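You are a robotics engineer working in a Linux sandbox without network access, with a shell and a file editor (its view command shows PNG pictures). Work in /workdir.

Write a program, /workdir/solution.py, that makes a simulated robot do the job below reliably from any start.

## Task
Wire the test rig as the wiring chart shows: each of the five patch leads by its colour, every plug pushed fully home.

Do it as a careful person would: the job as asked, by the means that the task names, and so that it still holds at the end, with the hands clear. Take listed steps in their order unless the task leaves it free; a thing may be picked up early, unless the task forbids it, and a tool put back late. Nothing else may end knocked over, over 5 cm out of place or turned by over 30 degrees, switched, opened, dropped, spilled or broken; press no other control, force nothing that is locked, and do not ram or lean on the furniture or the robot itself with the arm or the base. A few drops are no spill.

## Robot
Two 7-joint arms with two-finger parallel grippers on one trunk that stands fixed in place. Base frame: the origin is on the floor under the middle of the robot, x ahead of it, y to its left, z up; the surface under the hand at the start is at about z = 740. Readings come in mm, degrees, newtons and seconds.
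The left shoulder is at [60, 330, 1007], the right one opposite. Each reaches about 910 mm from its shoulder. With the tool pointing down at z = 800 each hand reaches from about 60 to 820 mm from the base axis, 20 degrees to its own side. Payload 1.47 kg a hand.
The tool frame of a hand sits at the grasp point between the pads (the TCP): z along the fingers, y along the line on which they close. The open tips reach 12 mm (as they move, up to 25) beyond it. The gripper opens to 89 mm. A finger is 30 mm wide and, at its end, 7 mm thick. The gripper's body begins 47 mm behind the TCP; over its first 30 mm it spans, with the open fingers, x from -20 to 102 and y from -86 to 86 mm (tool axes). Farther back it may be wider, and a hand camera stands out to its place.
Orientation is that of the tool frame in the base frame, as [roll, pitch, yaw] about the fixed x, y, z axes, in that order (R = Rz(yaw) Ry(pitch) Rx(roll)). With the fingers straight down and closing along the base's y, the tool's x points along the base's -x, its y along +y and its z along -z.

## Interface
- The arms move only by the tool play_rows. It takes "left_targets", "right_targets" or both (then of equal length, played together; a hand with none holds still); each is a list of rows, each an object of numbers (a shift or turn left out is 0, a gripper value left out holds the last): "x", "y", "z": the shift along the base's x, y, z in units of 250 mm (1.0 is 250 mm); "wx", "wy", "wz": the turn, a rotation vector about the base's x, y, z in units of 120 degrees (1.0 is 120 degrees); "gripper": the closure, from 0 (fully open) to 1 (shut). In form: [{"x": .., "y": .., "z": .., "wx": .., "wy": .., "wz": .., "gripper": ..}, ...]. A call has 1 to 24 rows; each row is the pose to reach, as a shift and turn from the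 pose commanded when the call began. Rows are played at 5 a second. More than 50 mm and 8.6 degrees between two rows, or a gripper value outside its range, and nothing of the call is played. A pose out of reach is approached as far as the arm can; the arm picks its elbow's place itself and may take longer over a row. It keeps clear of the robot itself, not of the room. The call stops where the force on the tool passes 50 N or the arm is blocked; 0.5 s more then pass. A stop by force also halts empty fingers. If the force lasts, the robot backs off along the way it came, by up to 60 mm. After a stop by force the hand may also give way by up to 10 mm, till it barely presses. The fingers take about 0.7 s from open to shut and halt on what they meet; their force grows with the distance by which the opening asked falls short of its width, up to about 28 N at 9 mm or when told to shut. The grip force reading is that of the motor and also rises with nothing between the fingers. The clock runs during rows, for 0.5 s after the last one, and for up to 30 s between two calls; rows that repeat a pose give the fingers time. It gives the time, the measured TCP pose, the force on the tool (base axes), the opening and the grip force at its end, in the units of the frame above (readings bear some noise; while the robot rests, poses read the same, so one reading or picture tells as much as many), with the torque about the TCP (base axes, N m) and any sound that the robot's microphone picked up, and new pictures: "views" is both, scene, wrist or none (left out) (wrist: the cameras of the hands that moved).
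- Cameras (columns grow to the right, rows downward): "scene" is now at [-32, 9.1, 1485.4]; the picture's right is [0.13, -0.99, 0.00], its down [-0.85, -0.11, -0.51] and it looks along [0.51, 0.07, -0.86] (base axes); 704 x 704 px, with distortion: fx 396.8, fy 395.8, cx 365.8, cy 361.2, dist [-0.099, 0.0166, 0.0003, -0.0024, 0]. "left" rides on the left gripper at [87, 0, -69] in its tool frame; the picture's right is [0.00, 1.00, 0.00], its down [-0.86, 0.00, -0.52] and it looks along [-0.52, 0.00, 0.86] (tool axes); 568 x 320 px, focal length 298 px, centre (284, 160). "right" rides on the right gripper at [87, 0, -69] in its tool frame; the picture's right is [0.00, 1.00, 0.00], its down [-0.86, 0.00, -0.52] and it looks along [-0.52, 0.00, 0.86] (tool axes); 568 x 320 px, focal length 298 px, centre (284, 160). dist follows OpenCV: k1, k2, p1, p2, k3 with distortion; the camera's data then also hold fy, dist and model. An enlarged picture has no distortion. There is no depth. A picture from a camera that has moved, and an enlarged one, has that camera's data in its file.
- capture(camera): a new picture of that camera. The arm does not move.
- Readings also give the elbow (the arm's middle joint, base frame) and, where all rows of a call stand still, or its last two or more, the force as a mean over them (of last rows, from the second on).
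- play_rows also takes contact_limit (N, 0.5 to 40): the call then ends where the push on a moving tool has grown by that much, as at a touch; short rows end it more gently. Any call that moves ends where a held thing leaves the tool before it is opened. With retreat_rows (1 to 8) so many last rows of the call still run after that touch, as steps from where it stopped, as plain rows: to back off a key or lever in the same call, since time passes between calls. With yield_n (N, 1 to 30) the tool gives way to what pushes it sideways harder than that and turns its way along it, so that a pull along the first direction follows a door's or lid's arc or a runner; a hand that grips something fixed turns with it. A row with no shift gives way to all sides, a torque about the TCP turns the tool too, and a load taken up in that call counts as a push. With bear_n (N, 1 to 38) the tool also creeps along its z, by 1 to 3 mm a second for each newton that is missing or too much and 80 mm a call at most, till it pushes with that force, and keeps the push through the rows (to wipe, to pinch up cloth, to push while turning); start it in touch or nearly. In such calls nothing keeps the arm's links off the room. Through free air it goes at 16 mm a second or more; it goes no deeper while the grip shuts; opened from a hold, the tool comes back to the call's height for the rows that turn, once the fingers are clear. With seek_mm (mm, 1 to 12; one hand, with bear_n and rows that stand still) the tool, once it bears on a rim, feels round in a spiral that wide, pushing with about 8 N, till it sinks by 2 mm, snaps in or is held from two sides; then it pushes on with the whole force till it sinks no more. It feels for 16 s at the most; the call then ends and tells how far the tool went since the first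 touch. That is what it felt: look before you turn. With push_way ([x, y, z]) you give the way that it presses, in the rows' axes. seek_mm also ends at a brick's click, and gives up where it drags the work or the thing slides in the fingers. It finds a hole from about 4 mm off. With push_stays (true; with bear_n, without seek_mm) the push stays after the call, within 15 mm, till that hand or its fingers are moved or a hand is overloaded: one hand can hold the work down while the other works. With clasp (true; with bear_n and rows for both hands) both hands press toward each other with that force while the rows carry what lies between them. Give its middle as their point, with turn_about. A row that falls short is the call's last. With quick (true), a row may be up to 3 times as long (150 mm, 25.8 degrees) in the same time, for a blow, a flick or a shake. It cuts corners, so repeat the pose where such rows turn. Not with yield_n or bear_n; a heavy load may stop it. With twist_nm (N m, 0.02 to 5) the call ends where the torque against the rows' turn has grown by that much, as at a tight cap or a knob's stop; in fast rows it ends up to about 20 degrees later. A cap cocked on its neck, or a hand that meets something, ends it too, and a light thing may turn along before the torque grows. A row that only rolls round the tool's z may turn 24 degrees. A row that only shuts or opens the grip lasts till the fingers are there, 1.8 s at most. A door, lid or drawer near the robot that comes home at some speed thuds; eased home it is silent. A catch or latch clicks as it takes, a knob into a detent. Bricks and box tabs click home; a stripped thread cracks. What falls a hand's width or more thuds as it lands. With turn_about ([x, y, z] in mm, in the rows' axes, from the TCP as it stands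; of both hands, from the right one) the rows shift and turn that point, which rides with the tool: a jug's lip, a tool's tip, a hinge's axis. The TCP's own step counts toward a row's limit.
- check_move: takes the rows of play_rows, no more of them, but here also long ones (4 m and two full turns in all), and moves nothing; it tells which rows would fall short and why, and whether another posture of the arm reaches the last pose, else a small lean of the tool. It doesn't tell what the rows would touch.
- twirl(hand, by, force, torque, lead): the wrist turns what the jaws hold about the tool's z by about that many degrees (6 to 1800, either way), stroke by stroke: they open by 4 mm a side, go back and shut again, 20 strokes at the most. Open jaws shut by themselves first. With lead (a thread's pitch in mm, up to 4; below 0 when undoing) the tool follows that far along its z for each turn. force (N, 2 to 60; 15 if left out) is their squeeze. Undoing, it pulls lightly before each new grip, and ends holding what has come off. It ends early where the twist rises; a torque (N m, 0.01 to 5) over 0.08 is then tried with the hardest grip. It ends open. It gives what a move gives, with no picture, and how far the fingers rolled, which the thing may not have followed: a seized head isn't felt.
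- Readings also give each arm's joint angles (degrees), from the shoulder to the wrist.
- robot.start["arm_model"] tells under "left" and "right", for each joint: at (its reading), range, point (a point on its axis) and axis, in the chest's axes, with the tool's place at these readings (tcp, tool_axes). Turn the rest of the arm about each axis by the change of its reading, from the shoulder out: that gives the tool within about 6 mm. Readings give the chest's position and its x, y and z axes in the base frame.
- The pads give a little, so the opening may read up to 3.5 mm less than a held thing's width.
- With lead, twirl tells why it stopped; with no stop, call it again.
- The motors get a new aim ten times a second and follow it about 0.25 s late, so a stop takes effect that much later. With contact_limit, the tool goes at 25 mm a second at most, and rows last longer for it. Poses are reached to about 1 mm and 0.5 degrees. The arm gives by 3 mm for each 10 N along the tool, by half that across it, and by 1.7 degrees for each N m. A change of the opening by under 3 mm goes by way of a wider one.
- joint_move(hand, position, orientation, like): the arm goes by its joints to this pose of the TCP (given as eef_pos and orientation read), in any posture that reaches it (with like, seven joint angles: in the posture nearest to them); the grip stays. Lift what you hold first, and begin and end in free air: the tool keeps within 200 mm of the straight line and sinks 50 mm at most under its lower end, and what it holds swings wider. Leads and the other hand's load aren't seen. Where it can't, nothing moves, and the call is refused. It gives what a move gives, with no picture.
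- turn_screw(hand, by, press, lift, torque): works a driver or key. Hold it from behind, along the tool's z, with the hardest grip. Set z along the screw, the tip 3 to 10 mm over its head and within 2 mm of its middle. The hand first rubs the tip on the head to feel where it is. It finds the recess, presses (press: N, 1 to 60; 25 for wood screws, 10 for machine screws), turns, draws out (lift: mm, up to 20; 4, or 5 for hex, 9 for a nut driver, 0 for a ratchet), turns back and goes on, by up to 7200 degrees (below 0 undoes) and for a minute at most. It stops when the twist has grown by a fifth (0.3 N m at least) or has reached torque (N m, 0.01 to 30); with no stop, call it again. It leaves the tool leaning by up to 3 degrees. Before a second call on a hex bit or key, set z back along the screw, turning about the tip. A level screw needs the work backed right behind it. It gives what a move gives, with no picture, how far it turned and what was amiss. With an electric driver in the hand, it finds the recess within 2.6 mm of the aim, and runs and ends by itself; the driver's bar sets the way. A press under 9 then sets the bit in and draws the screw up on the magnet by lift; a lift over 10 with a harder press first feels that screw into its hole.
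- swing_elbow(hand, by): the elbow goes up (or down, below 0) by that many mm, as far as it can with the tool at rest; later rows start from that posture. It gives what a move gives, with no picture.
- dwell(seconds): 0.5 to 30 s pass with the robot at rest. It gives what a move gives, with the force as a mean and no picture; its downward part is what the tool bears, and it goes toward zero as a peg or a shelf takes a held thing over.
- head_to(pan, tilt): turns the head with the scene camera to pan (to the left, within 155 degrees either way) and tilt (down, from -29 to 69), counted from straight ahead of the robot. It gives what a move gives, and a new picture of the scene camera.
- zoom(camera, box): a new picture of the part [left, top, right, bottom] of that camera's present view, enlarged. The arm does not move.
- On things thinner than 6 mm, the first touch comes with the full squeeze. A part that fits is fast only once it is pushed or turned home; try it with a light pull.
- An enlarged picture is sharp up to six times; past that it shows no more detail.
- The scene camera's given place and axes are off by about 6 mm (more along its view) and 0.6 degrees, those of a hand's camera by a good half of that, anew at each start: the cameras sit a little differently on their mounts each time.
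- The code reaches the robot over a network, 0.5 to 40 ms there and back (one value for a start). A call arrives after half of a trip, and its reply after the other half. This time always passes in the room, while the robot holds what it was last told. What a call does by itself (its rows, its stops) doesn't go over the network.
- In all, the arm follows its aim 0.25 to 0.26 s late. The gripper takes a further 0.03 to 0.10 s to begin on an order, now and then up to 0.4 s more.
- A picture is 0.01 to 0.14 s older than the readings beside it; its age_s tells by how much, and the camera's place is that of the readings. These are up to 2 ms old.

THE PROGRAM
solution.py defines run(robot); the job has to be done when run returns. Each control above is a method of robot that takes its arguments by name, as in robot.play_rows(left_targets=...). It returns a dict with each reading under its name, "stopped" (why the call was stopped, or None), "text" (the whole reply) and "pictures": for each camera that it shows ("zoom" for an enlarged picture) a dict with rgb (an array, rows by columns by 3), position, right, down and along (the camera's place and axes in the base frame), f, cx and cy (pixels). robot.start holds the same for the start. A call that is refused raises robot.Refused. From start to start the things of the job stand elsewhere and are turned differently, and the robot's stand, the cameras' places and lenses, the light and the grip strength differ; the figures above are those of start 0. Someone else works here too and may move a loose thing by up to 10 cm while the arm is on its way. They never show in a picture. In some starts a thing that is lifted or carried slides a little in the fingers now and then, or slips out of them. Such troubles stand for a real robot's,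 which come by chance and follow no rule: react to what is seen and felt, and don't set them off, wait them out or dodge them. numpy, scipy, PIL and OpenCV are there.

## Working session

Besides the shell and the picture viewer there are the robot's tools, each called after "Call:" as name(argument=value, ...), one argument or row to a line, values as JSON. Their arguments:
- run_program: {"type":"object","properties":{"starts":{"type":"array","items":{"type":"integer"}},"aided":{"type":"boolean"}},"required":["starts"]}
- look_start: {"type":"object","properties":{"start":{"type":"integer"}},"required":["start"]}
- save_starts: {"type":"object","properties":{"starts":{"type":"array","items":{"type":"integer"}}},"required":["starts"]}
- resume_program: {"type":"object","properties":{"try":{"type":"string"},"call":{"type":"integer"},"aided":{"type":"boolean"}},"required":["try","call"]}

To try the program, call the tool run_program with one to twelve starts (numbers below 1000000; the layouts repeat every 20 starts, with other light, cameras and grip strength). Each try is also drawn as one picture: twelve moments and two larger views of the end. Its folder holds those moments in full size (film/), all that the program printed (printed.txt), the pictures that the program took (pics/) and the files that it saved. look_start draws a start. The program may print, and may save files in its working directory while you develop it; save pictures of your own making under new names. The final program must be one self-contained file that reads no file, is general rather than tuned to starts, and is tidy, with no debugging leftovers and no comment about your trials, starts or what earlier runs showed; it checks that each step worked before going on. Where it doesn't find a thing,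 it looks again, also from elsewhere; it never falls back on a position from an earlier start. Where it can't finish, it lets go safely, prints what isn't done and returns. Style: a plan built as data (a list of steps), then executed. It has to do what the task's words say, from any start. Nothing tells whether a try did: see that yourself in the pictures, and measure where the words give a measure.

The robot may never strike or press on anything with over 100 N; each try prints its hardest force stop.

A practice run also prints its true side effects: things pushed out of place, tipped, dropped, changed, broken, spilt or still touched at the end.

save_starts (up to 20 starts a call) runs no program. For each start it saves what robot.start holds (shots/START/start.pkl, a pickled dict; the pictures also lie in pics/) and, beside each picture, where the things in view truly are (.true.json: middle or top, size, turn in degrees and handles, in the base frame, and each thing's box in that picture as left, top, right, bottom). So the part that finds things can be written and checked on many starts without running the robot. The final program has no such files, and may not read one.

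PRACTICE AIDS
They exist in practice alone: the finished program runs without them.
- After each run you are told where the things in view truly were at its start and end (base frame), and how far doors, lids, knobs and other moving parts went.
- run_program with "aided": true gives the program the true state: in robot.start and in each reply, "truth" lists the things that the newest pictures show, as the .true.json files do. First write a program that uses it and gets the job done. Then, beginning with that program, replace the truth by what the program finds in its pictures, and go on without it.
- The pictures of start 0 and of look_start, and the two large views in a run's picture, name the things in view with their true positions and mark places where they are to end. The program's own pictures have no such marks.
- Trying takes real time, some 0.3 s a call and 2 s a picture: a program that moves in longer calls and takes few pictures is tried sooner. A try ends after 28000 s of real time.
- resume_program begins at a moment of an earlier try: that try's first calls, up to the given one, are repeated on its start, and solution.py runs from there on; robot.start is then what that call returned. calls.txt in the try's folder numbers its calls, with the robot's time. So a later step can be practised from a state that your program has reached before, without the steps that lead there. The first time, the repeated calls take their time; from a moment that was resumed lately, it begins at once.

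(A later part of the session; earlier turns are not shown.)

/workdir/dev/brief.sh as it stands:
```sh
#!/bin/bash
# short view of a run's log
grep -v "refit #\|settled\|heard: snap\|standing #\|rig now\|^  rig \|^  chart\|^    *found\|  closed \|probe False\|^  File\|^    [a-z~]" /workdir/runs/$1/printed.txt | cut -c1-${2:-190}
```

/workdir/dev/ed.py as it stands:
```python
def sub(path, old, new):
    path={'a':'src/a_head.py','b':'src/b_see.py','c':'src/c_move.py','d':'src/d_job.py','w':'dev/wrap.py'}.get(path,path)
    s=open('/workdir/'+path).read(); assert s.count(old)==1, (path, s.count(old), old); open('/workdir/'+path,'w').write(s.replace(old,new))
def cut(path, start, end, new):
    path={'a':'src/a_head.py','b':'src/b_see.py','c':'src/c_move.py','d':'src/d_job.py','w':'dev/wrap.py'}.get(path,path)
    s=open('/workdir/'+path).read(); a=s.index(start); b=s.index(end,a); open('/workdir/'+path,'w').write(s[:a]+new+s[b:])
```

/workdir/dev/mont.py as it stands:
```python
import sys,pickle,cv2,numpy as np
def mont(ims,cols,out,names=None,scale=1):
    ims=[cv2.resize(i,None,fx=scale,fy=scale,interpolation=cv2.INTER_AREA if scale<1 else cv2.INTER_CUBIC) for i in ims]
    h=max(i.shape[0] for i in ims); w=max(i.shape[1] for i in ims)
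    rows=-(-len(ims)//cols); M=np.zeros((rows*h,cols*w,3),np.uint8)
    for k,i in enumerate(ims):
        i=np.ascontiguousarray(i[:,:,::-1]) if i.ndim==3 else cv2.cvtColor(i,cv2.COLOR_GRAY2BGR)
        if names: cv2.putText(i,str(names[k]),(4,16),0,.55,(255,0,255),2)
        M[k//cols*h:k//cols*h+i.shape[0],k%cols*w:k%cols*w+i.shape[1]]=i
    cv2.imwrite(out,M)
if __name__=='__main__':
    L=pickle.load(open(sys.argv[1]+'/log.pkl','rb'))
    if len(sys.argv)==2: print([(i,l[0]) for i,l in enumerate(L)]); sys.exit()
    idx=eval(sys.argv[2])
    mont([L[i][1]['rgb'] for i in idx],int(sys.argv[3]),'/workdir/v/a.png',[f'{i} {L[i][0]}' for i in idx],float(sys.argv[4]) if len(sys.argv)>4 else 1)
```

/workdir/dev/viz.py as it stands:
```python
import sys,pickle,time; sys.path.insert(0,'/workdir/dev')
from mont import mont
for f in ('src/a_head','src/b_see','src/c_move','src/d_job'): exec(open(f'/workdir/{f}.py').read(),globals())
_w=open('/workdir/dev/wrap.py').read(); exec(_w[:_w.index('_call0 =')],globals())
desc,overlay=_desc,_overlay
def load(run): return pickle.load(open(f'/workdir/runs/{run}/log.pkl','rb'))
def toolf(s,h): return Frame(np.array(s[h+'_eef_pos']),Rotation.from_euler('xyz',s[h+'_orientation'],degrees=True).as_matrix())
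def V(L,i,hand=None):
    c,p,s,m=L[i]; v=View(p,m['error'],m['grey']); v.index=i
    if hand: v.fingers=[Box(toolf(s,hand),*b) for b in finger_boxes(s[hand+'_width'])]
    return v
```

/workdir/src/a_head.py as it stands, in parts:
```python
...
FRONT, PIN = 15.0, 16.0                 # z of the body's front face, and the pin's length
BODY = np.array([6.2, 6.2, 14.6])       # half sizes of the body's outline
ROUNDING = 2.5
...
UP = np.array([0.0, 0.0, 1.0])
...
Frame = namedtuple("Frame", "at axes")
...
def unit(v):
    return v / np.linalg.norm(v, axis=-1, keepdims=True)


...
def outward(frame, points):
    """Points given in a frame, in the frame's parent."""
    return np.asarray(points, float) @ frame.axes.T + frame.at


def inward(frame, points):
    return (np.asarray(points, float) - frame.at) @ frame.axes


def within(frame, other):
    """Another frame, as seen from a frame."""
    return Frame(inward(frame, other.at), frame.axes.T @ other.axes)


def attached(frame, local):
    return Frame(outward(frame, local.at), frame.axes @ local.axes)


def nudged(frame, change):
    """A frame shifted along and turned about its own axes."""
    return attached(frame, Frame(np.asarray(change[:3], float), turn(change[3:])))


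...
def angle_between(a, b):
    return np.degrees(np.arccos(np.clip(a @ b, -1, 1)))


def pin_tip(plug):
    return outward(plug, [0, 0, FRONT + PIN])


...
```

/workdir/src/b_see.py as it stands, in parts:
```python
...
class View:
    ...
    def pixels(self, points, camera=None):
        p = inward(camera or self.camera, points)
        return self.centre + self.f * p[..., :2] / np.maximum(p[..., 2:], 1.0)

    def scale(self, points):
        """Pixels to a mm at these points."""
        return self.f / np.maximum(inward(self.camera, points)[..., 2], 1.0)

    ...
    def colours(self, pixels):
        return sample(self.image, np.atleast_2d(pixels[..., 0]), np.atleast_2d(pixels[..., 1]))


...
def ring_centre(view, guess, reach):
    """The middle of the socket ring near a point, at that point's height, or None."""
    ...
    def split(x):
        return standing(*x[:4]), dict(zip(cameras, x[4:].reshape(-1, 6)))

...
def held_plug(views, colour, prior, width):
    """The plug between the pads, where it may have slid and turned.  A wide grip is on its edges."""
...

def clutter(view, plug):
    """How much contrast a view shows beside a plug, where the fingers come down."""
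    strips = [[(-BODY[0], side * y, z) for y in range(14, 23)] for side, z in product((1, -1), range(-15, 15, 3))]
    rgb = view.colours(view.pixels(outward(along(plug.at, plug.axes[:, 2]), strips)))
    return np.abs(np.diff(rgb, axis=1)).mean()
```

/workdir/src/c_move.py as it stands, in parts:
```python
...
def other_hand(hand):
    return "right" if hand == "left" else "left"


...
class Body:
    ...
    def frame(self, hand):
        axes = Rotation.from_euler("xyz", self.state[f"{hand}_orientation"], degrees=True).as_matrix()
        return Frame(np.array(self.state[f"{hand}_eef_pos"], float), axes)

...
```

```bash
cd /workdir; dev/brief.sh 016_start42 200; echo; dev/brief.sh 016_start27 200 | grep -v "stereo #\|after"
```

```text
0.0 call 0 == park ('left',) cpu 2
7.9 call 2 == park ('right',) cpu 2
11.5 call 4 == find_rig () cpu 2
17.0 call 10 == read_chart () cpu 4
17.0 call 12 == calibrate ('left',) cpu 4
33.5 call 24 == calibrate ('right',) cpu 5
49.7 call 36 == look_round () cpu 7
49.7 call 39 == connect ('yellow', 'LOAD 10 OHM') cpu 8
  stereo #15 yellow [327.0, -169.0, 752.0] true [([327.0, -169.0, 751.0], -94.0, 90), ([324.0, -209.0, 751.0], -95.0, 90)]
  way in right yaw 0 gate rise 10 cramp 0
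  grip #18 c[409.6, -69.4, 840.7] psi 164 tilt 5.3 roll -17 [0.84 0.86] true [([409.0, -70.0, 840.0], -89.0, 5)] held [-10.6   0.   27.8] slant 65.3 anchors [[-0.2, -0.5, 0.0], [0.2, -0.9, 0.0]]
  after LOAD 10 OHM [406.8 -69.8 795.6] [([282.0, 65.0, 753.0], -145.0, 64), ([407.0, -70.0, 807.0], -90.0, 1)]
96.9 call 64 == connect ('yellow', 'BRIDGE OUT A') cpu 15
96.9 call 64 == park ('right',) cpu 15
  stereo #20 yellow [255.0, 38.0, 761.0] true [([282.0, 65.0, 753.0], -145.0, 64), ([407.0, -70.0, 807.0], -90.0, 1)]
  way in right yaw 0 gate rise 10 cramp 0
  grip #23 c[438.1, 50.9, 841.7] psi 25 tilt 2.4 roll 23 [0.89 0.92] true [([438.0, 51.0, 841.0], -89.0, 2)] held [-7.5 -0.2 28.2] slant 49.5 anchors [[-0.3, -0.4, 0.0], [-0.0, -0.4, 0.0]]
    133.7 r n9 [413.3, 50.1, 842.1, 1.2, 0.6, -40.2] F [-0.3, -0.1, 1.1] w 12.9 27.2 q [69, 13, -16, 131, -72, 29, -63] el 1282 stopped in row 7 (right hand): touch
   probe True [ 0.3 -0.2 -1.1]
  grip #25 c[437.4, 50.4, 840.7] psi -40 tilt 0.9 roll -39 [0.89 0.9 ] true [([437.0, 50.0, 840.0], -89.0, 1)] held [-7.8  0.3 28.1] slant 49.0 anchors [[0.0, -0.3, -0.0], [0.1, -0.5, 0.0]]
  after BRIDGE OUT A [436.8  50.7 795.6] [([436.0, 51.0, 807.0], -89.0, 0), ([407.0, -70.0, 807.0], -90.0, 0)]
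145.4 call 94 == connect ('red', 'SUPPLY +') cpu 24
  stereo #27 red [297.0, 540.0, 752.0] true [([295.0, 538.0, 751.0], -87.0, 90), ([297.0, 498.0, 751.0], -87.0, 90)]
  way in left yaw 30 gate rise 10 cramp 0
  grip #30 c[399.0, 266.2, 861.3] psi 37 tilt 3.7 roll 6 [0.89 1.  ] true [([399.0, 266.0, 861.0], -59.0, 2)] held [-8.   0.2 25.1] slant 56.4 anchors [[-0.2, 0.1, 0.0], [0.4, 1.7, 0.0]]
    189.7 l n9 [381.1, 254.9, 860.3, 31.0, 0.2, -33.6] F [-0.5, 0.5, -0.9] w 13.2 27.9 q [16, -26, 7, 168, -55, 29, -79] el 1291 stopped in row 7 (left hand): touch
   probe True [-0.7 -0.5 -2.7]
  grip #32 c[400.6, 266.8, 861.6] psi -150 tilt 3.8 roll -1 [0.9  0.75] true [([400.0, 266.0, 861.0], -59.0, 1)] held [-8.   0.1 25.1] slant 60.1 anchors [[-0.4, -0.2, 0.0], [0.7, 1.3, 0.0]]
  after SUPPLY + [399.3 266.1 815.6] [([278.0, 240.0, 760.0], -91.0, 48), ([399.0, 266.0, 827.0], -59.0, 1)]
201.0 call 125 == connect ('red', 'BRIDGE DC +') cpu 31
  stereo #34 red [253.0, 154.0, 761.0] true [([278.0, 240.0, 760.0], -91.0, 48), ([399.0, 266.0, 827.0], -59.0, 1)]
  way in left yaw 0 gate rise 10 cramp 1
  grip #37 c[433.7, 142.7, 842.2] psi -3 tilt 1.5 roll -4 [0.96 0.93] true [([433.0, 143.0, 842.0], -89.0, 2)] held [-5.2  0.1 23.4] slant 58.7 anchors [[-0.1, 0.2, -0.0], [0.5, 0.5, 0.0]]
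  after BRIDGE DC + [435.3 142.7 795.6] [([435.0, 142.0, 807.0], -88.0, 0), ([399.0, 266.0, 827.0], -58.0, 1)]
234.5 call 147 == connect ('black', 'SUPPLY -') cpu 37
  stereo #39 black [302.0, 423.0, 752.0] true [([299.0, 462.0, 751.0], -87.0, 90), ([301.0, 422.0, 751.0], -87.0, 90)]
  way in left yaw 30 gate rise 10 cramp 0
  grip #42 c[399.2, 219.2, 861.5] psi 28 tilt 6.7 roll -4 [0.96 0.97] true [([399.0, 219.0, 861.0], -59.0, 3)] held [-9.3  0.2 25.8] slant 53.3 anchors [[-0.5, -0.4, 0.0], [0.3, 1.1, 0.0]]
    276.6 l n9 [379.7, 205.5, 860.6, 30.7, -0.2, -36.7] F [-1.1, -0.1, 0.4] w 13.0 28.3 q [15, -22, 20, 163, -54, 32, -69] el 1298 stopped in row 7 (left hand): touch
   probe True [-0.7 -0.9 -1.1]
  grip #44 c[400.4, 218.5, 861.4] psi 27 tilt 2.2 roll -5 [0.88 0.89] true [([400.0, 218.0, 861.0], -59.0, 4)] held [-9.4  0.2 26.1] slant 51.1 anchors [[-0.7, -0.3, 0.0], [0.2, 1.3, 0.0]]
    282.2 l n9 [379.3, 205.7, 860.8, 30.7, -0.5, -39.0] F [-1.9, 0.4, 1.5] w 12.8 28.0 q [14, -22, 22, 164, -57, 33, -65] el 1299 stopped in row 6 (left hand): touch
   probe True [-0.4 -0.2 -0.1]
  grip #46 c[400.3, 217.6, 861.8] psi -154 tilt 3.8 roll -5 [0.96 0.95] true [([400.0, 217.0, 861.0], -59.0, 6)] held [-9.4  0.2 26.1] slant 54.9 anchors [[-0.5, -0.3, 0.0], [0.7, 0.9, 0.0]]
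    288.0 l n9 [382.0, 205.9, 862.5, 31.1, -0.2, -35.3] F [-0.4, 0.3, 1.7] w 12.8 27.8 q [16, -22, 18, 163, -51, 33, -72] el 1298 stopped in row 4 (left hand): touch
   probe True [-0.  -0.4  0.1]
  grip #48 c[399.9, 217.5, 861.2] psi 19 tilt 1.3 roll -12 [0.95 0.96] true [([400.0, 217.0, 860.0], -60.0, 2)] held [-9.4  0.1 26.1] slant 54.0 anchors [[-0.4, -0.2, 0.0], [0.6, 1.0, 0.0]]
  after SUPPLY - [400.  218.2 815.6] [([275.0, 144.0, 749.0], 111.0, 79), ([399.0, 218.0, 827.0], -59.0, 1)]
299.1 call 192 == connect ('black', 'BRIDGE DC -') cpu 47
  stereo #50 black [254.0, 106.0, 761.0] true [([275.0, 144.0, 749.0], 111.0, 79), ([399.0, 218.0, 827.0], -59.0, 1)]
    317.8 l n4 [289.8, 150.8, 777.9, 21.4, 0.2, 33.9] F [0.1, -0.4, 0.9] w 29.7 0.2 q [50, 9, -27, 144, 32, 58, -160] el 1291 stopped in row 4 (left hand): touch
  way in left yaw 15 gate rise 10 cramp 0
  grip #53 c[401.5, 143.4, 841.2] psi 42 tilt 0.6 roll 23 [0.95 0.94] true [([401.0, 143.0, 841.0], 105.0, 1)] held [-5.7  0.3 30.9] slant 44.6 anchors [[0.4, 0.3, -0.0], [0.5, 0.3, 0.0]]
  after BRIDGE DC - [400.3 142.1 795.6] [([400.0, 142.0, 807.0], 106.0, 1), ([399.0, 218.0, 827.0], -59.0, 1)]
336.1 call 215 == connect ('blue', 'LOAD COM') cpu 54
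336.1 call 215 == park ('left',) cpu 55
  stereo #55 blue [321.0, -285.0, 752.0] true [([321.0, -245.0, 751.0], -94.0, 90), ([318.0, -285.0, 751.0], -94.0, 90)]
  way in right yaw 0 gate rise 10 cramp 0
  grip #58 c[370.1, -18.6, 842.1] psi 34 tilt 0.8 roll 31 [0.89 0.89] true [([370.0, -19.0, 841.0], -89.0, 1)] held [-10.3   0.4  26.8] slant 59.2 anchors [[0.2, 0.1, 0.0], [0.2, 0.3, 0.0]]
  after LOAD COM [367.9 -18.4 795.6] [([305.0, 47.0, 761.0], -118.0, 45), ([367.0, -19.0, 807.0], -89.0, 0)]
387.5 call 242 == connect ('blue', 'BRIDGE OUT B') cpu 61
  stereo #60 blue [254.0, 90.0, 761.0] true [([305.0, 47.0, 761.0], -118.0, 45), ([367.0, -19.0, 807.0], -89.0, 0)]
  way in right yaw 0 gate rise 10 cramp 0
  grip #63 c[383.5, 49.9, 840.3] psi 6 tilt 1.3 roll 5 [0.93 0.93] true [([383.0, 50.0, 840.0], -89.0, 1)] held [-4.4  0.  23.8] slant 58.7 anchors [[-0.1, -0.5, 0.0], [0.1, 0.2, 0.0]]
  after BRIDGE OUT B [384.8  49.9 795.6] [([384.0, 50.0, 807.0], -90.0, 0), ([368.0, -19.0, 807.0], -89.0, 0)]
422.6 call 268 == connect ('green', 'SUPPLY EARTH') cpu 66
  stereo #65 green [306.0, 346.0, 752.0] true [([303.0, 386.0, 751.0], -87.0, 90), ([305.0, 347.0, 751.0], -87.0, 90)]
  way in left yaw 30 gate rise 10 cramp 0
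  grip #68 c[364.9, 242.7, 861.4] psi 27 tilt 4.3 roll -5 [0.88 0.99] true [([365.0, 242.0, 861.0], -60.0, 6)] held [-8.7  0.2 26.6] slant 55.9 anchors [[-0.7, -0.4, 0.0], [0.5, 0.4, 0.0]]
    468.9 l n9 [344.5, 230.4, 857.1, 31.1, -0.2, -34.5] F [0.0, 0.1, -1.9] w 12.8 27.8 q [17, -33, 19, 172, -43, 31, -79] el 1281 stopped in row 9 (left hand): touch
   probe True [-0.1  0.6 -6.5]
  after SUPPLY EARTH [363.6 241.6 815.6] [([363.0, 241.0, 827.0], -58.0, 1), ([320.0, 59.0, 753.0], 107.0, 64)]
474.0 call 294 == connect ('green', 'BRIDGE EARTH') cpu 74
  stereo #70 green [253.0, 130.0, 761.0] true [([363.0, 241.0, 827.0], -58.0, 1), ([320.0, 59.0, 753.0], 107.0, 64)]
  way in left yaw 15 gate rise 10 cramp 51
  grip #73 c[370.3, 106.6, 840.5] psi 173 tilt 4.3 roll -23 [0.92 0.83] true [([370.0, 106.0, 840.0], 101.0, 5)] held [-5.1 -0.6 33.2] slant 40.2 anchors [[0.0, 0.0, 0.0], [0.3, 0.0, 0.0]]
  after BRIDGE EARTH [365.9 105.6 795.6] [([363.0, 241.0, 827.0], -58.0, 0), ([365.0, 105.0, 807.0], 104.0, 1)]
515.1 call 316 == inspect () cpu 84
515.1 call 316 == park ('left',) cpu 84
523.2 call 325 == examine ('BRIDGE OUT B',) cpu 88
All five leads are connected.
calls 332 pictures 82 cpu 90

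0.0 call 0 == park ('left',) cpu 2
3.0 call 2 == park ('right',) cpu 2
5.6 call 4 == find_rig () cpu 2
10.9 call 10 == read_chart () cpu 4
10.9 call 12 == calibrate ('left',) cpu 4
27.4 call 24 == calibrate ('right',) cpu 5
43.6 call 36 == look_round () cpu 7
43.6 call 39 == connect ('yellow', 'LOAD 10 OHM') cpu 7
  way in right yaw 30 gate rise 10 cramp 0
  grip #18 c[407.3, -230.8, 840.1] psi -30 tilt 4.5 roll 1 [0.91 0.94] true [([407.0, -231.0, 840.0], -120.0, 1)] held [-9.6 -0.3 26.3] slant 55.7 anchors [[-1.2, 0.2, 0.0], [0.0, 0.0, 0.0]]
    87.3 r n9 [386.7, -216.5, 839.2, -30.6, -0.5, -34.3] F [-3.5, 0.1, 2.0] w 13.1 27.9 q [20, -16, 10, 162, -62, 31, -66] el 1304 stopped in row 7 (right hand): touch
   probe True [-1.2  0.9 -3.3]
92.3 call 68 == connect ('yellow', 'BRIDGE OUT A') cpu 13
  way in right yaw 0 gate rise 10 cramp 0
  grip #23 c[438.7, -110.9, 842.5] psi -18 tilt 2.5 roll -18 [0.93 0.93] true [([439.0, -111.0, 842.0], 180.0, 2)] held [-5.4 -0.1 24.2] slant 57.9 anchors [[-0.7, -0.5, 0.0], [-0.0, -0.4, 0.0]]
    120.5 r n9 [421.5, -109.1, 837.1, -0.4, -0.9, -32.2] F [-0.2, -0.5, -3.1] w 13.3 28.3 q [29, -3, 3, 151, -75, 18, -78] el 1302 stopped in row 9 (right hand): touch
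   probe True [-0.5  0.1 -6.7]
125.6 call 90 == connect ('red', 'SUPPLY +') cpu 18
  way in left yaw 0 gate rise 10 cramp 0
  grip #28 c[405.6, 106.5, 861.4] psi -131 tilt 0.6 roll -37 [0.96 0.84] true [([405.0, 106.0, 861.0], -90.0, 1)] held [-7.9  0.1 26.2] slant 60.5 anchors [[0.9, -0.3, 0.0], [0.0, 0.0, 0.0]]
    170.4 l n9 [386.8, 106.7, 858.2, -0.3, -0.3, -29.0] F [-2.2, 0.0, -0.8] w 12.7 27.6 q [33, -13, 2, 157, -55, 19, -94] el 1304 stopped in row 9 (left hand): touch
   probe True [-0.3  0.1 -7.1]
175.6 call 116 == connect ('red', 'BRIDGE DC +') cpu 24
  way in left yaw 0 gate rise 10 cramp 0
  grip #33 c[440.8, -17.9, 842.0] psi -14 tilt 1.2 roll -13 [0.9  0.91] true [([440.0, -18.0, 842.0], -180.0, 2)] held [-6.6  0.  24.7] slant 59.0 anchors [[0.7, -0.0, -0.0], [0.4, 0.6, 0.0]]
208.9 call 140 == connect ('black', 'SUPPLY -') cpu 29
  way in left yaw 0 gate rise 10 cramp 0
  grip #38 c[407.1, 59.6, 861.3] psi 23 tilt 0.4 roll 20 [0.9  0.86] true [([407.0, 60.0, 861.0], -90.0, 1)] held [-9.6  0.2 25. ] slant 59.9 anchors [[0.5, -0.1, 0.0], [0.3, 0.5, 0.0]]
256.1 call 166 == connect ('black', 'BRIDGE DC -') cpu 36
  way in left yaw 0 gate rise 10 cramp 0
  grip #43 c[406.0, -16.6, 840.4] psi -78 tilt 1.1 roll 15 [0.93 0.93] true [([406.0, -17.0, 840.0], -180.0, 1)] held [-7.9  0.  26.5] slant 59.7 anchors [[0.3, -0.0, 0.0], [0.2, 0.0, 0.0]]
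293.7 call 188 == connect ('blue', 'LOAD COM') cpu 44
293.7 call 188 == park ('left',) cpu 45
  way in right yaw 30 gate rise 10 cramp 0
  grip #48 c[370.1, -177.1, 841.6] psi -54 tilt 0.4 roll -18 [0.92 0.98] true [([370.0, -177.0, 841.0], -120.0, 1)] held [-10.    0.2  26.6] slant 59.8 anchors [[-1.1, 0.3, 0.0], [0.0, -1.2, -0.0]]
346.4 call 215 == connect ('blue', 'BRIDGE OUT B') cpu 51
346.4 call 215 == park ('right',) cpu 51
  way in right yaw 0 gate rise 10 cramp 0
  grip #53 c[387.8, -108.9, 840.9] psi 0 tilt 1.2 roll 0 [0.94 0.93] true [([388.0, -109.0, 841.0], -179.0, 1)] held [-9.3 -0.2 25.7] slant 58.7 anchors [[-1.0, -0.4, 0.0], [0.1, -1.3, 0.0]]
384.1 call 242 == connect ('green', 'SUPPLY EARTH') cpu 56
  way in left yaw 0 gate rise 10 cramp 0
  grip #58 c[372.4, 82.5, 861.4] psi 118 tilt 0.2 roll 7 [0.94 0.84] true [([371.0, 82.0, 861.0], -90.0, 2)] held [-8.2 -0.1 26.1] slant 60.3 anchors [[0.7, -0.0, 0.0], [0.5, 0.9, 0.0]]
435.0 call 268 == connect ('green', 'BRIDGE EARTH') cpu 64
435.0 call 268 == park ('left',) cpu 64
  way in left yaw 0 gate rise 10 cramp 0
  grip #63 c[368.5, -52.6, 840.8] psi -2 tilt 3.8 roll -2 [0.92 0.89] true [([368.0, -53.0, 841.0], 0.0, 4)] held [ 1.1  0.1 25.5] slant 32.1 anchors [[0.7, -0.1, 0.0], [0.1, 0.2, 0.0]]
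471.9 call 292 == inspect () cpu 70
471.9 call 292 == park ('left',) cpu 70
All five leads are connected.
calls 301 pictures 70 cpu 76
```

View /workdir/runs/016_start42/film.png

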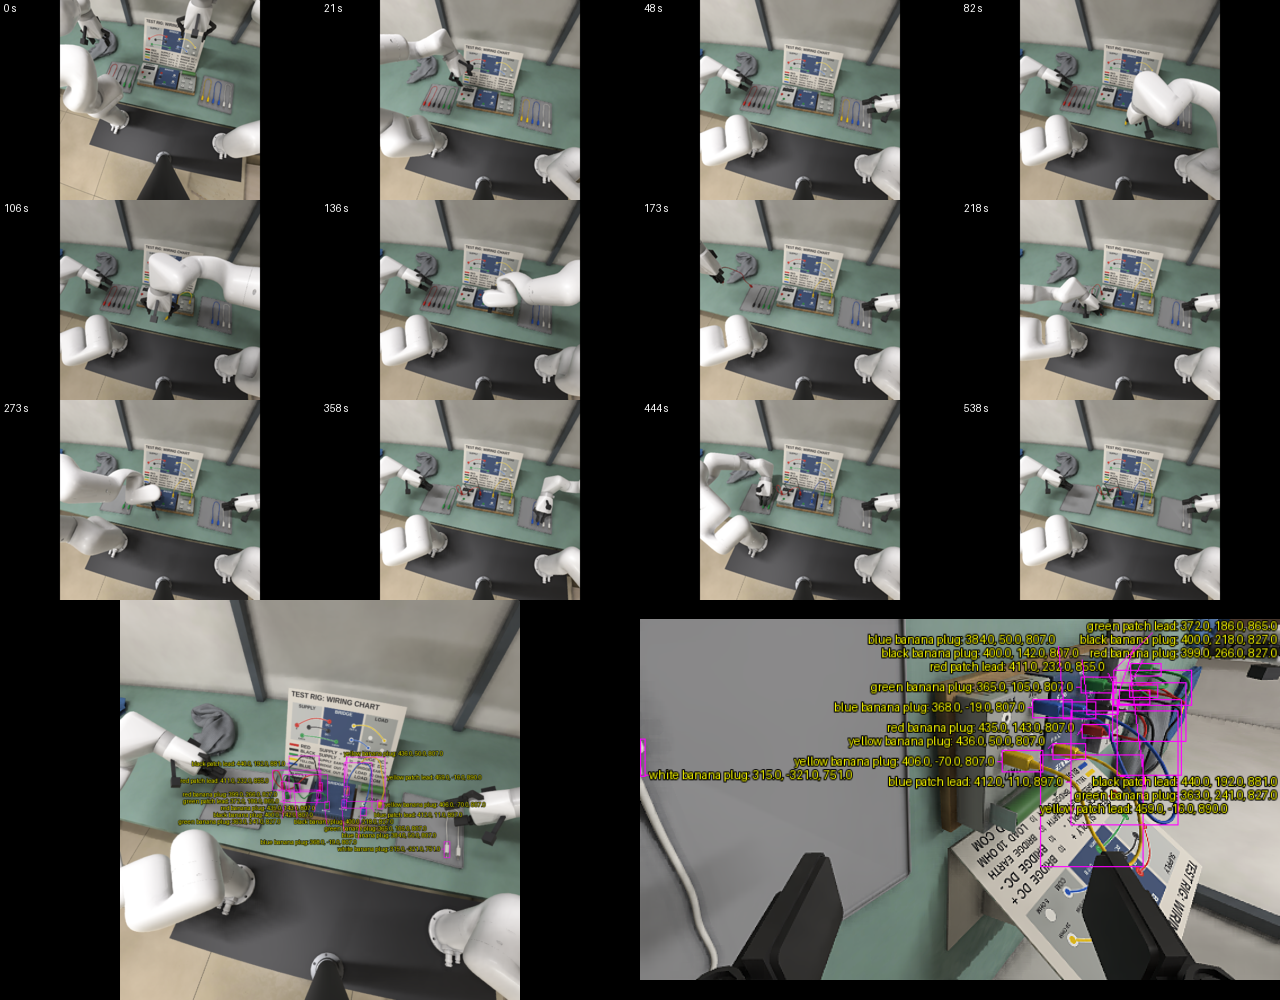

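```bash
cd /workdir; cat > dev/t20.py <<'E'
import viz,sys
from viz import *
def cases(run):
    L=load(run)
    for i in range(len(L)-1):
        c,p,s,m=L[i]
        if c=='scene' or not m['grips'].get(c): continue
        if L[i+1][0]!=other_hand(c) or not 6<s[c+'_width']<20: continue
        hand=c; tool=toolf(s,hand); prior=attached(tool,Frame(*m['grips'][hand]))
        T=[t for t in L[i+1][3]['truth'] if 'banana' in t['name']]
        tr=min(T,key=lambda t:np.linalg.norm(t['centre']-prior.at)); colour=tr['name'].split()[0]
        vs=[V(L,i,hand),V(L,i+1,hand)]
        point=m['point']-38*UP
        for view in vs:
            ring=ring_centre(view,point,4)
            if ring is not None: view.camera=view.camera._replace(at=view.camera.at+point-ring)
        yield i,vs,colour,prior,s[hand+'_width'],tr,tool
if __name__=='__main__':
  ims=[]
  for i,vs,colour,prior,w,tr,tool in cases(sys.argv[1]):
    if i not in eval(sys.argv[2]): continue
    p,sh=held_plug(vs,colour,prior,w)
    print(i,colour,'w',w,desc(p),sh.round(2),'true',tr.get('centre'),tr.get('tilt'),'tip',pin_tip(p).round(1))
    ims+=[overlay(v,p,colour,f'{i}',size=380,mm=34) for v in vs]
  mont(ims,4,'v/a.png')
E
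python3 dev/t20.py 016_start42 "[30,32,42,44,46,48,23,68]"
```

```text
23 yellow w 12.9 c[438.1, 50.9, 841.7] psi 25 tilt 2.4 roll 24 [0.9  0.92] true [438.0, 51.0, 841.0] 2 tip [437.   50.5 813.7]
30 red w 13.2 c[399.0, 266.2, 861.3] psi 37 tilt 3.7 roll 5 [0.89 1.  ] true [399.0, 266.0, 861.0] 2 tip [397.5 265.1 833.3]
32 red w 13.2 c[400.6, 266.8, 861.6] psi -150 tilt 3.8 roll -1 [0.91 0.78] true [400.0, 266.0, 861.0] 1 tip [402.2 267.7 833.7]
42 black w 13.0 c[399.2, 219.2, 861.5] psi 28 tilt 6.7 roll -4 [0.95 0.97] true [399.0, 219.0, 861.0] 3 tip [396.3 217.7 833.7]
44 black w 12.8 c[400.4, 218.5, 861.4] psi 27 tilt 2.2 roll -5 [0.88 0.89] true [400.0, 218.0, 861.0] 4 tip [399.4 218.  833.4]
46 black w 12.8 c[400.3, 217.6, 861.8] psi -154 tilt 3.8 roll -5 [0.96 0.95] true [400.0, 217.0, 861.0] 6 tip [401.9 218.4 833.9]
48 black w 12.8 c[399.9, 217.5, 861.2] psi 19 tilt 1.3 roll -12 [0.96 0.96] true [400.0, 217.0, 860.0] 2 tip [399.3 217.2 833.2]
68 green w 12.8 c[364.9, 242.7, 861.4] psi 27 tilt 4.3 roll -4 [0.88 0.99] true [365.0, 242.0, 861.0] 6 tip [363.  241.8 833.5]
```

View /workdir/v/a.png

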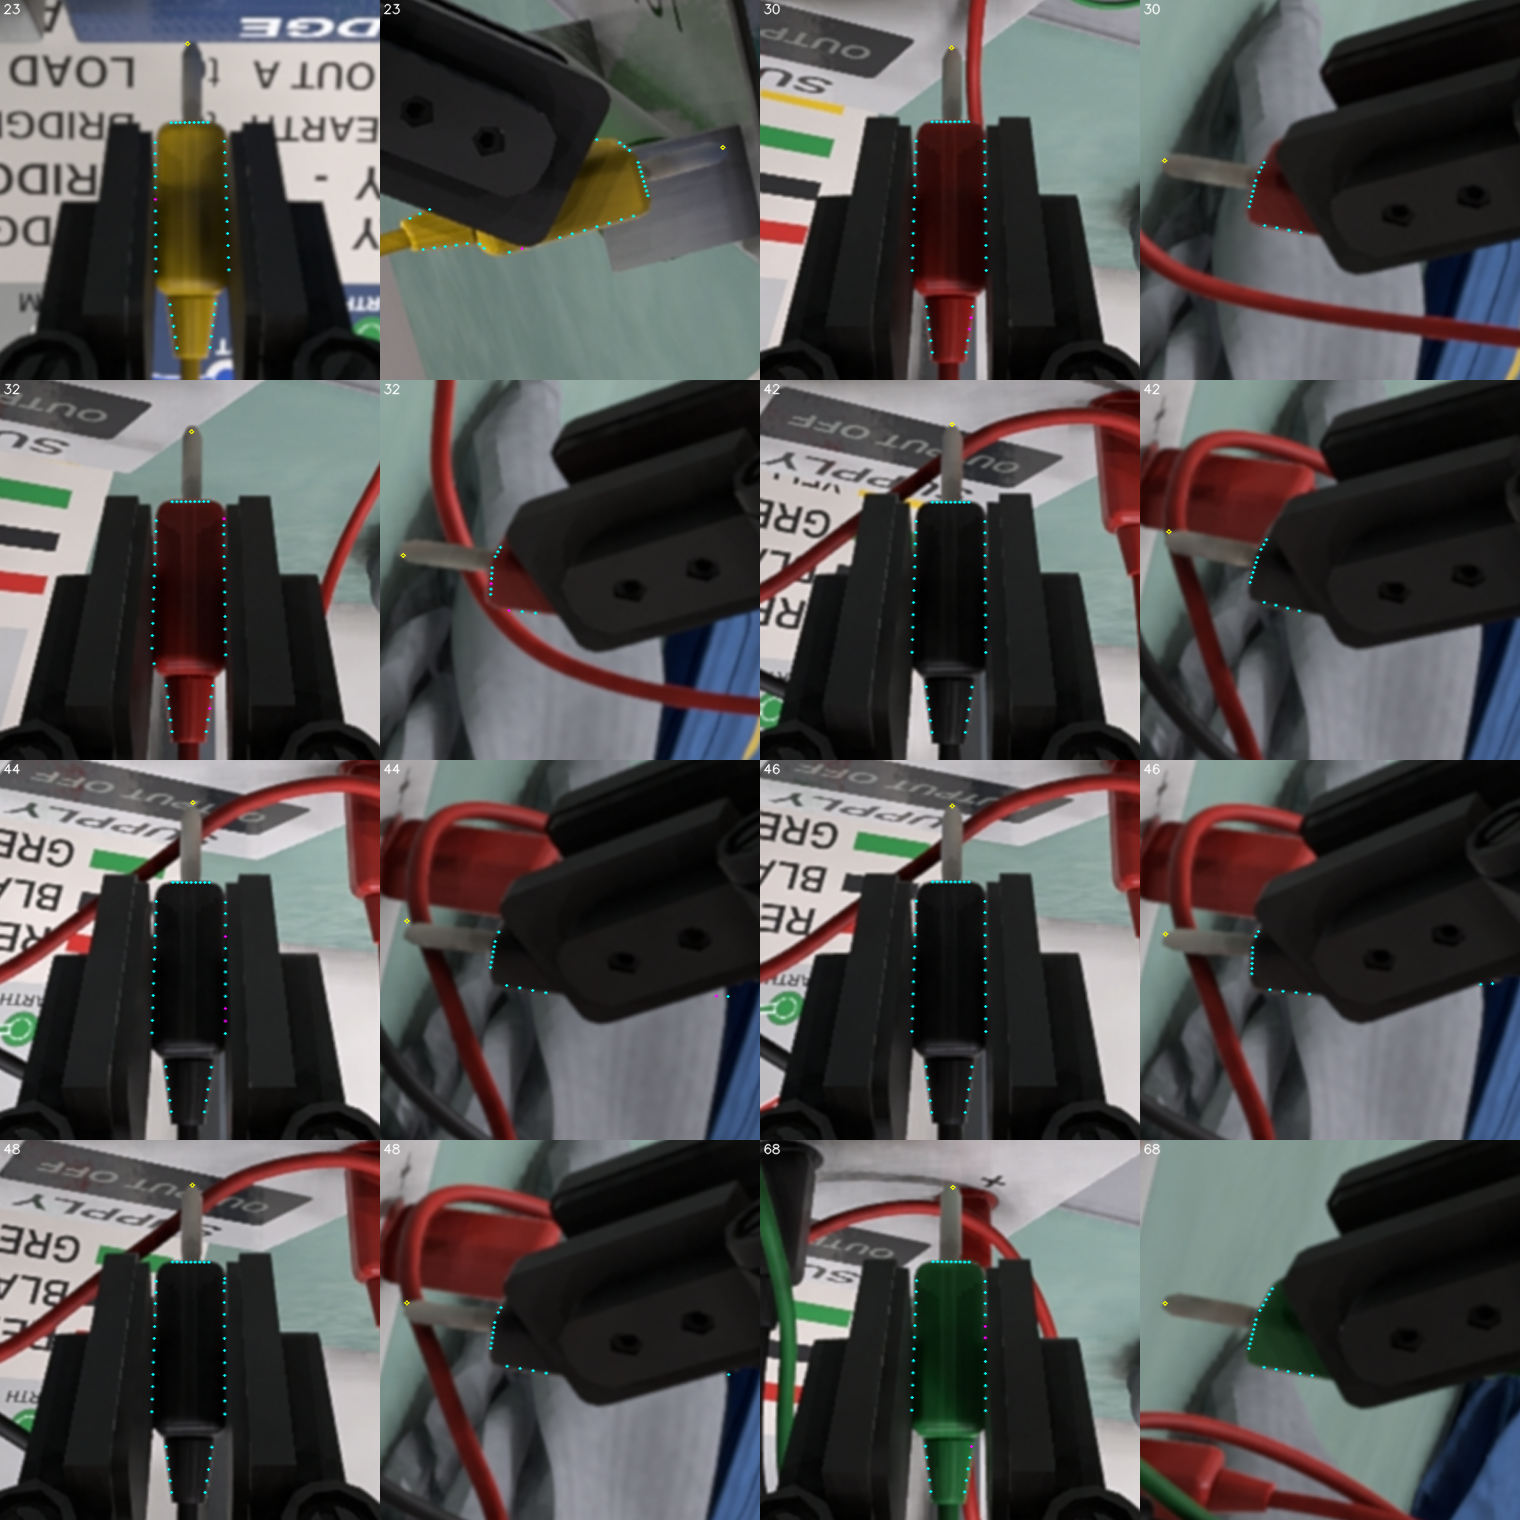

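```bash
cd /workdir/dev; python3 - <<'E'
from ed import *
sub('b','''def clutter(view, plug):''','''def follow_pin(view, plug):
    """A plug's frame, tipped about its y till the pin's two edges fit a view from the side."""
    def fit(frame):
        across = unit(np.cross(frame.axes[:, 2], frame.at - view.camera.at))
        axis = outward(frame, np.outer(FRONT + np.arange(2, PIN - 2, 0.5), UP))
        lines = axis[:, None] + np.outer(np.add.outer([-PIN_RADIUS, PIN_RADIUS], [-0.35, 0.35]), across)
        steps = np.linalg.norm(np.diff(np.sqrt(view.colours(view.pixels(lines))), axis=1)[:, ::2], axis=2)
        return np.mean(steps / (steps + 0.06))

    changes = np.array(list(product(np.arange(-1, 1.1, 0.25), np.arange(-9, 9.1, 0.5))))
    frames = [nudged(nudged(plug, [shift, 0, FRONT, 0, tilt, 0]), [0, 0, -FRONT, 0, 0, 0]) for shift, tilt in changes]
    return frames[np.argmax([fit(frame) for frame in frames] - changes ** 2 @ [0.05, 0.001])]


def clutter(view, plug):''')
sub('a','''BODY = np.array''','''PIN_RADIUS = 2.0
BODY = np.array''')
E
cd ..; cat > dev/t21.py <<'E'
from t20 import *
ims=[]
for run in sys.argv[1].split(','):
  for i,vs,colour,prior,w,tr,tool in cases(run):
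    p,sh=held_plug(vs,colour,prior,w)
    l=within(tool,p); s=unit(np.cross([0,1,0],l.axes[:,2])); p0=attached(tool,Frame(l.at,np.stack([s,np.cross(l.axes[:,2],s),l.axes[:,2]],1)))
    q=follow_pin(vs[1],p0)
    t=lambda f:angle_between(f.axes[:,2],-UP)
    d=inward(p0,pin_tip(q))[0]
    print(run,i,colour,'w',w,sh.round(2),'true tilt',tr.get('tilt'),f'before {t(p0):.1f} after {t(q):.1f}  tip moved {d:.1f}')
    v=vs[1]; size=170; c=v.pixels(outward(p0,[0,0,20])); k=size/2/(17*v.scale(p0.at))
    M=np.array([[k,0,size/2-k*c[0]],[0,k,size/2-k*c[1]]])
    im=cv2.warpAffine(np.clip(v.image*190,0,255).astype(np.uint8),M,(size,size),flags=cv2.INTER_CUBIC)
    for f,cc in ((p0,(255,0,255)),(q,(0,255,255))):
        for z in (23,27,31):
            a=M@np.append(v.pixels(outward(f,[0,0,z])),1); cv2.circle(im,(int(a[0]*16),int(a[1]*16)),20,cc,-1,cv2.LINE_AA,4)
    cv2.putText(im,f'{run[-2:]} {i} {d:.1f}',(3,13),0,.42,(255,255,255),1,cv2.LINE_AA); ims.append(im)
mont(ims,9,'v/a.png')
E
python3 dev/t21.py 016_start42,016_start27,015_start22,015_start37,014_start14
```

```text
016_start42 18 yellow w 13.0 [0.84 0.86] true tilt 5 before 5.3 after 5.3  tip moved 0.0
016_start42 23 yellow w 12.9 [0.9  0.92] true tilt 2 before 2.4 after 2.8  tip moved -0.4
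016_start42 25 yellow w 12.9 [0.9 0.9] true tilt 1 before 0.9 after 0.7  tip moved -0.5
016_start42 30 red w 13.2 [0.89 1.  ] true tilt 2 before 3.7 after 2.2  tip moved -0.7
016_start42 32 red w 13.2 [0.91 0.78] true tilt 1 before 3.8 after 0.3  tip moved 1.2
016_start42 37 red w 13.2 [0.96 0.93] true tilt 2 before 1.5 after 1.0  tip moved -0.1
016_start42 42 black w 13.0 [0.95 0.97] true tilt 3 before 6.7 after 3.2  tip moved -1.7
016_start42 44 black w 12.8 [0.88 0.89] true tilt 4 before 2.2 after 4.8  tip moved -2.9
016_start42 46 black w 12.8 [0.96 0.95] true tilt 6 before 3.8 after 5.8  tip moved -1.1
016_start42 48 black w 12.8 [0.96 0.96] true tilt 2 before 1.3 after 2.8  tip moved -1.9
016_start42 53 black w 12.6 [0.96 0.94] true tilt 1 before 0.6 after 0.3  tip moved -0.1
016_start42 58 blue w 12.9 [0.89 0.89] true tilt 1 before 0.8 after 1.7  tip moved 0.3
016_start42 63 blue w 13.4 [0.93 0.92] true tilt 1 before 1.3 after 1.3  tip moved 0.0
016_start42 68 green w 12.8 [0.88 0.99] true tilt 6 before 4.3 after 4.8  tip moved 0.1
016_start42 73 green w 13.6 [0.92 0.83] true tilt 5 before 4.3 after 3.9  tip moved 0.1
016_start27 18 yellow w 13.1 [0.92 0.94] true tilt 1 before 4.5 after 1.0  tip moved -1.5
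016_start27 23 yellow w 13.3 [0.94 0.92] true tilt 2 before 2.5 after 2.0  tip moved -0.1
016_start27 28 red w 13.1 [0.95 0.84] true tilt 1 before 0.6 after 0.6  tip moved -0.3
016_start27 33 red w 13.1 [0.9  0.91] true tilt 2 before 1.2 after 1.2  tip moved -0.0
016_start27 38 black w 12.7 [0.91 0.86] true tilt 1 before 0.4 after 0.2  tip moved -0.6
016_start27 43 black w 13.2 [0.93 0.93] true tilt 1 before 1.1 after 1.1  tip moved -0.0
016_start27 48 blue w 12.8 [0.92 0.98] true tilt 1 before 0.4 after 1.6  tip moved -0.8
016_start27 53 blue w 13.1 [0.94 0.93] true tilt 1 before 1.2 after 1.2  tip moved 0.0
016_start27 58 green w 13.3 [0.94 0.84] true tilt 2 before 0.2 after 1.1  tip moved -0.5
016_start27 63 green w 12.9 [0.92 0.89] true tilt 4 before 3.8 after 3.3  tip moved -0.1
015_start22 18 yellow w 13.2 [0.79 0.89] true tilt 3 before 2.3 after 2.3  tip moved 0.0
015_start22 23 yellow w 18.0 [0.82 0.89] true tilt 6 before 8.0 after 3.6  tip moved -2.3
015_start22 25 yellow w 18.0 [0.74 0.86] true tilt 1 before 1.4 after 3.9  tip moved 1.7
015_start22 27 yellow w 18.0 [0.81 0.8 ] true tilt 2 before 0.7 after 0.7  tip moved 0.3
015_start22 29 yellow w 18.0 [0.8  0.89] true tilt 1 before 0.2 after 3.8  tip moved -2.1
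015_start22 34 red w 12.8 [0.89 0.84] true tilt 1 before 0.3 after 1.1  tip moved -0.5
015_start22 36 red w 12.8 [0.92 0.88] true tilt 0 before 0.9 after 0.7  tip moved -0.4
015_start22 47 red w 13.3 [0.84 0.94] true tilt 8 before 8.3 after 7.3  tip moved -0.3
015_start22 52 black w 12.9 [0.92 0.84] true tilt 1 before 0.9 after 2.4  tip moved -0.7
015_start22 99 blue w 12.7 [0.89 0.92] true tilt 1 before 1.5 after 1.0  tip moved 0.4
015_start22 104 blue w 13.0 [0.91 0.94] true tilt 2 before 1.9 after 1.4  tip moved -0.1
015_start22 109 green w 12.9 [0.94 0.88] true tilt 4 before 4.2 after 4.7  tip moved 0.1
015_start22 114 green w 14.2 [0.88 0.8 ] true tilt 3 before 3.6 after 3.2  tip moved 0.1
015_start37 18 yellow w 12.6 [0.84 0.84] true tilt 2 before 2.2 after 2.2  tip moved 0.0
015_start37 23 yellow w 13.4 [0.9  0.93] true tilt 1 before 0.8 after 0.8  tip moved -0.2
015_start37 25 yellow w 13.4 [0.92 0.9 ] true tilt 0 before 0.3 after 0.3  tip moved -0.4
015_start37 30 red w 12.8 [0.89 0.9 ] true tilt 1 before 1.2 after 0.2  tip moved -0.3
015_start37 35 red w 13.2 [0.94 0.97] true tilt 2 before 2.0 after 2.4  tip moved 0.1
015_start37 40 black w 12.9 [0.94 0.93] true tilt 1 before 1.8 after 1.4  tip moved -0.1
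015_start37 45 black w 13.5 [0.92 0.98] true tilt 1 before 0.9 after 0.6  tip moved -0.1
015_start37 50 blue w 13.0 [0.9  0.87] true tilt 3 before 3.5 after 3.5  tip moved 0.0
015_start37 55 blue w 12.8 [0.96 0.9 ] true tilt 1 before 1.0 after 1.5  tip moved -0.1
015_start37 60 green w 13.1 [0.92 0.9 ] true tilt 1 before 1.4 after 1.9  tip moved -0.1
015_start37 65 green w 13.0 [0.91 0.89] true tilt 4 before 4.6 after 4.6  tip moved -0.2
014_start14 18 yellow w 13.2 [0.88 0.93] true tilt 3 before 2.7 after 3.2  tip moved -0.1
014_start14 28 yellow w 13.1 [0.91 0.94] true tilt 1 before 1.8 after 2.3  tip moved -0.1
014_start14 33 red w 12.9 [0.96 0.88] true tilt 2 before 2.0 after 1.1  tip moved 0.0
014_start14 38 red w 13.3 [0.92 1.  ] true tilt 2 before 1.9 after 1.9  tip moved 0.0
014_start14 43 black w 12.7 [0.91 0.94] true tilt 1 before 0.3 after 0.7  tip moved -0.4
014_start14 48 black w 12.6 [0.81 0.94] true tilt 1 before 0.8 after 0.8  tip moved 0.0
014_start14 53 blue w 13.0 [0.89 0.91] true tilt 2 before 2.1 after 2.1  tip moved 0.0
014_start14 58 blue w 13.2 [0.94 0.9 ] true tilt 2 before 1.6 after 1.6  tip moved -0.0
014_start14 63 green w 12.8 [0.92 0.89] true tilt 3 before 2.1 after 2.6  tip moved -0.4
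014_start14 68 green w 13.2 [0.95 0.84] true tilt 2 before 1.0 after 1.0  tip moved -0.4
```

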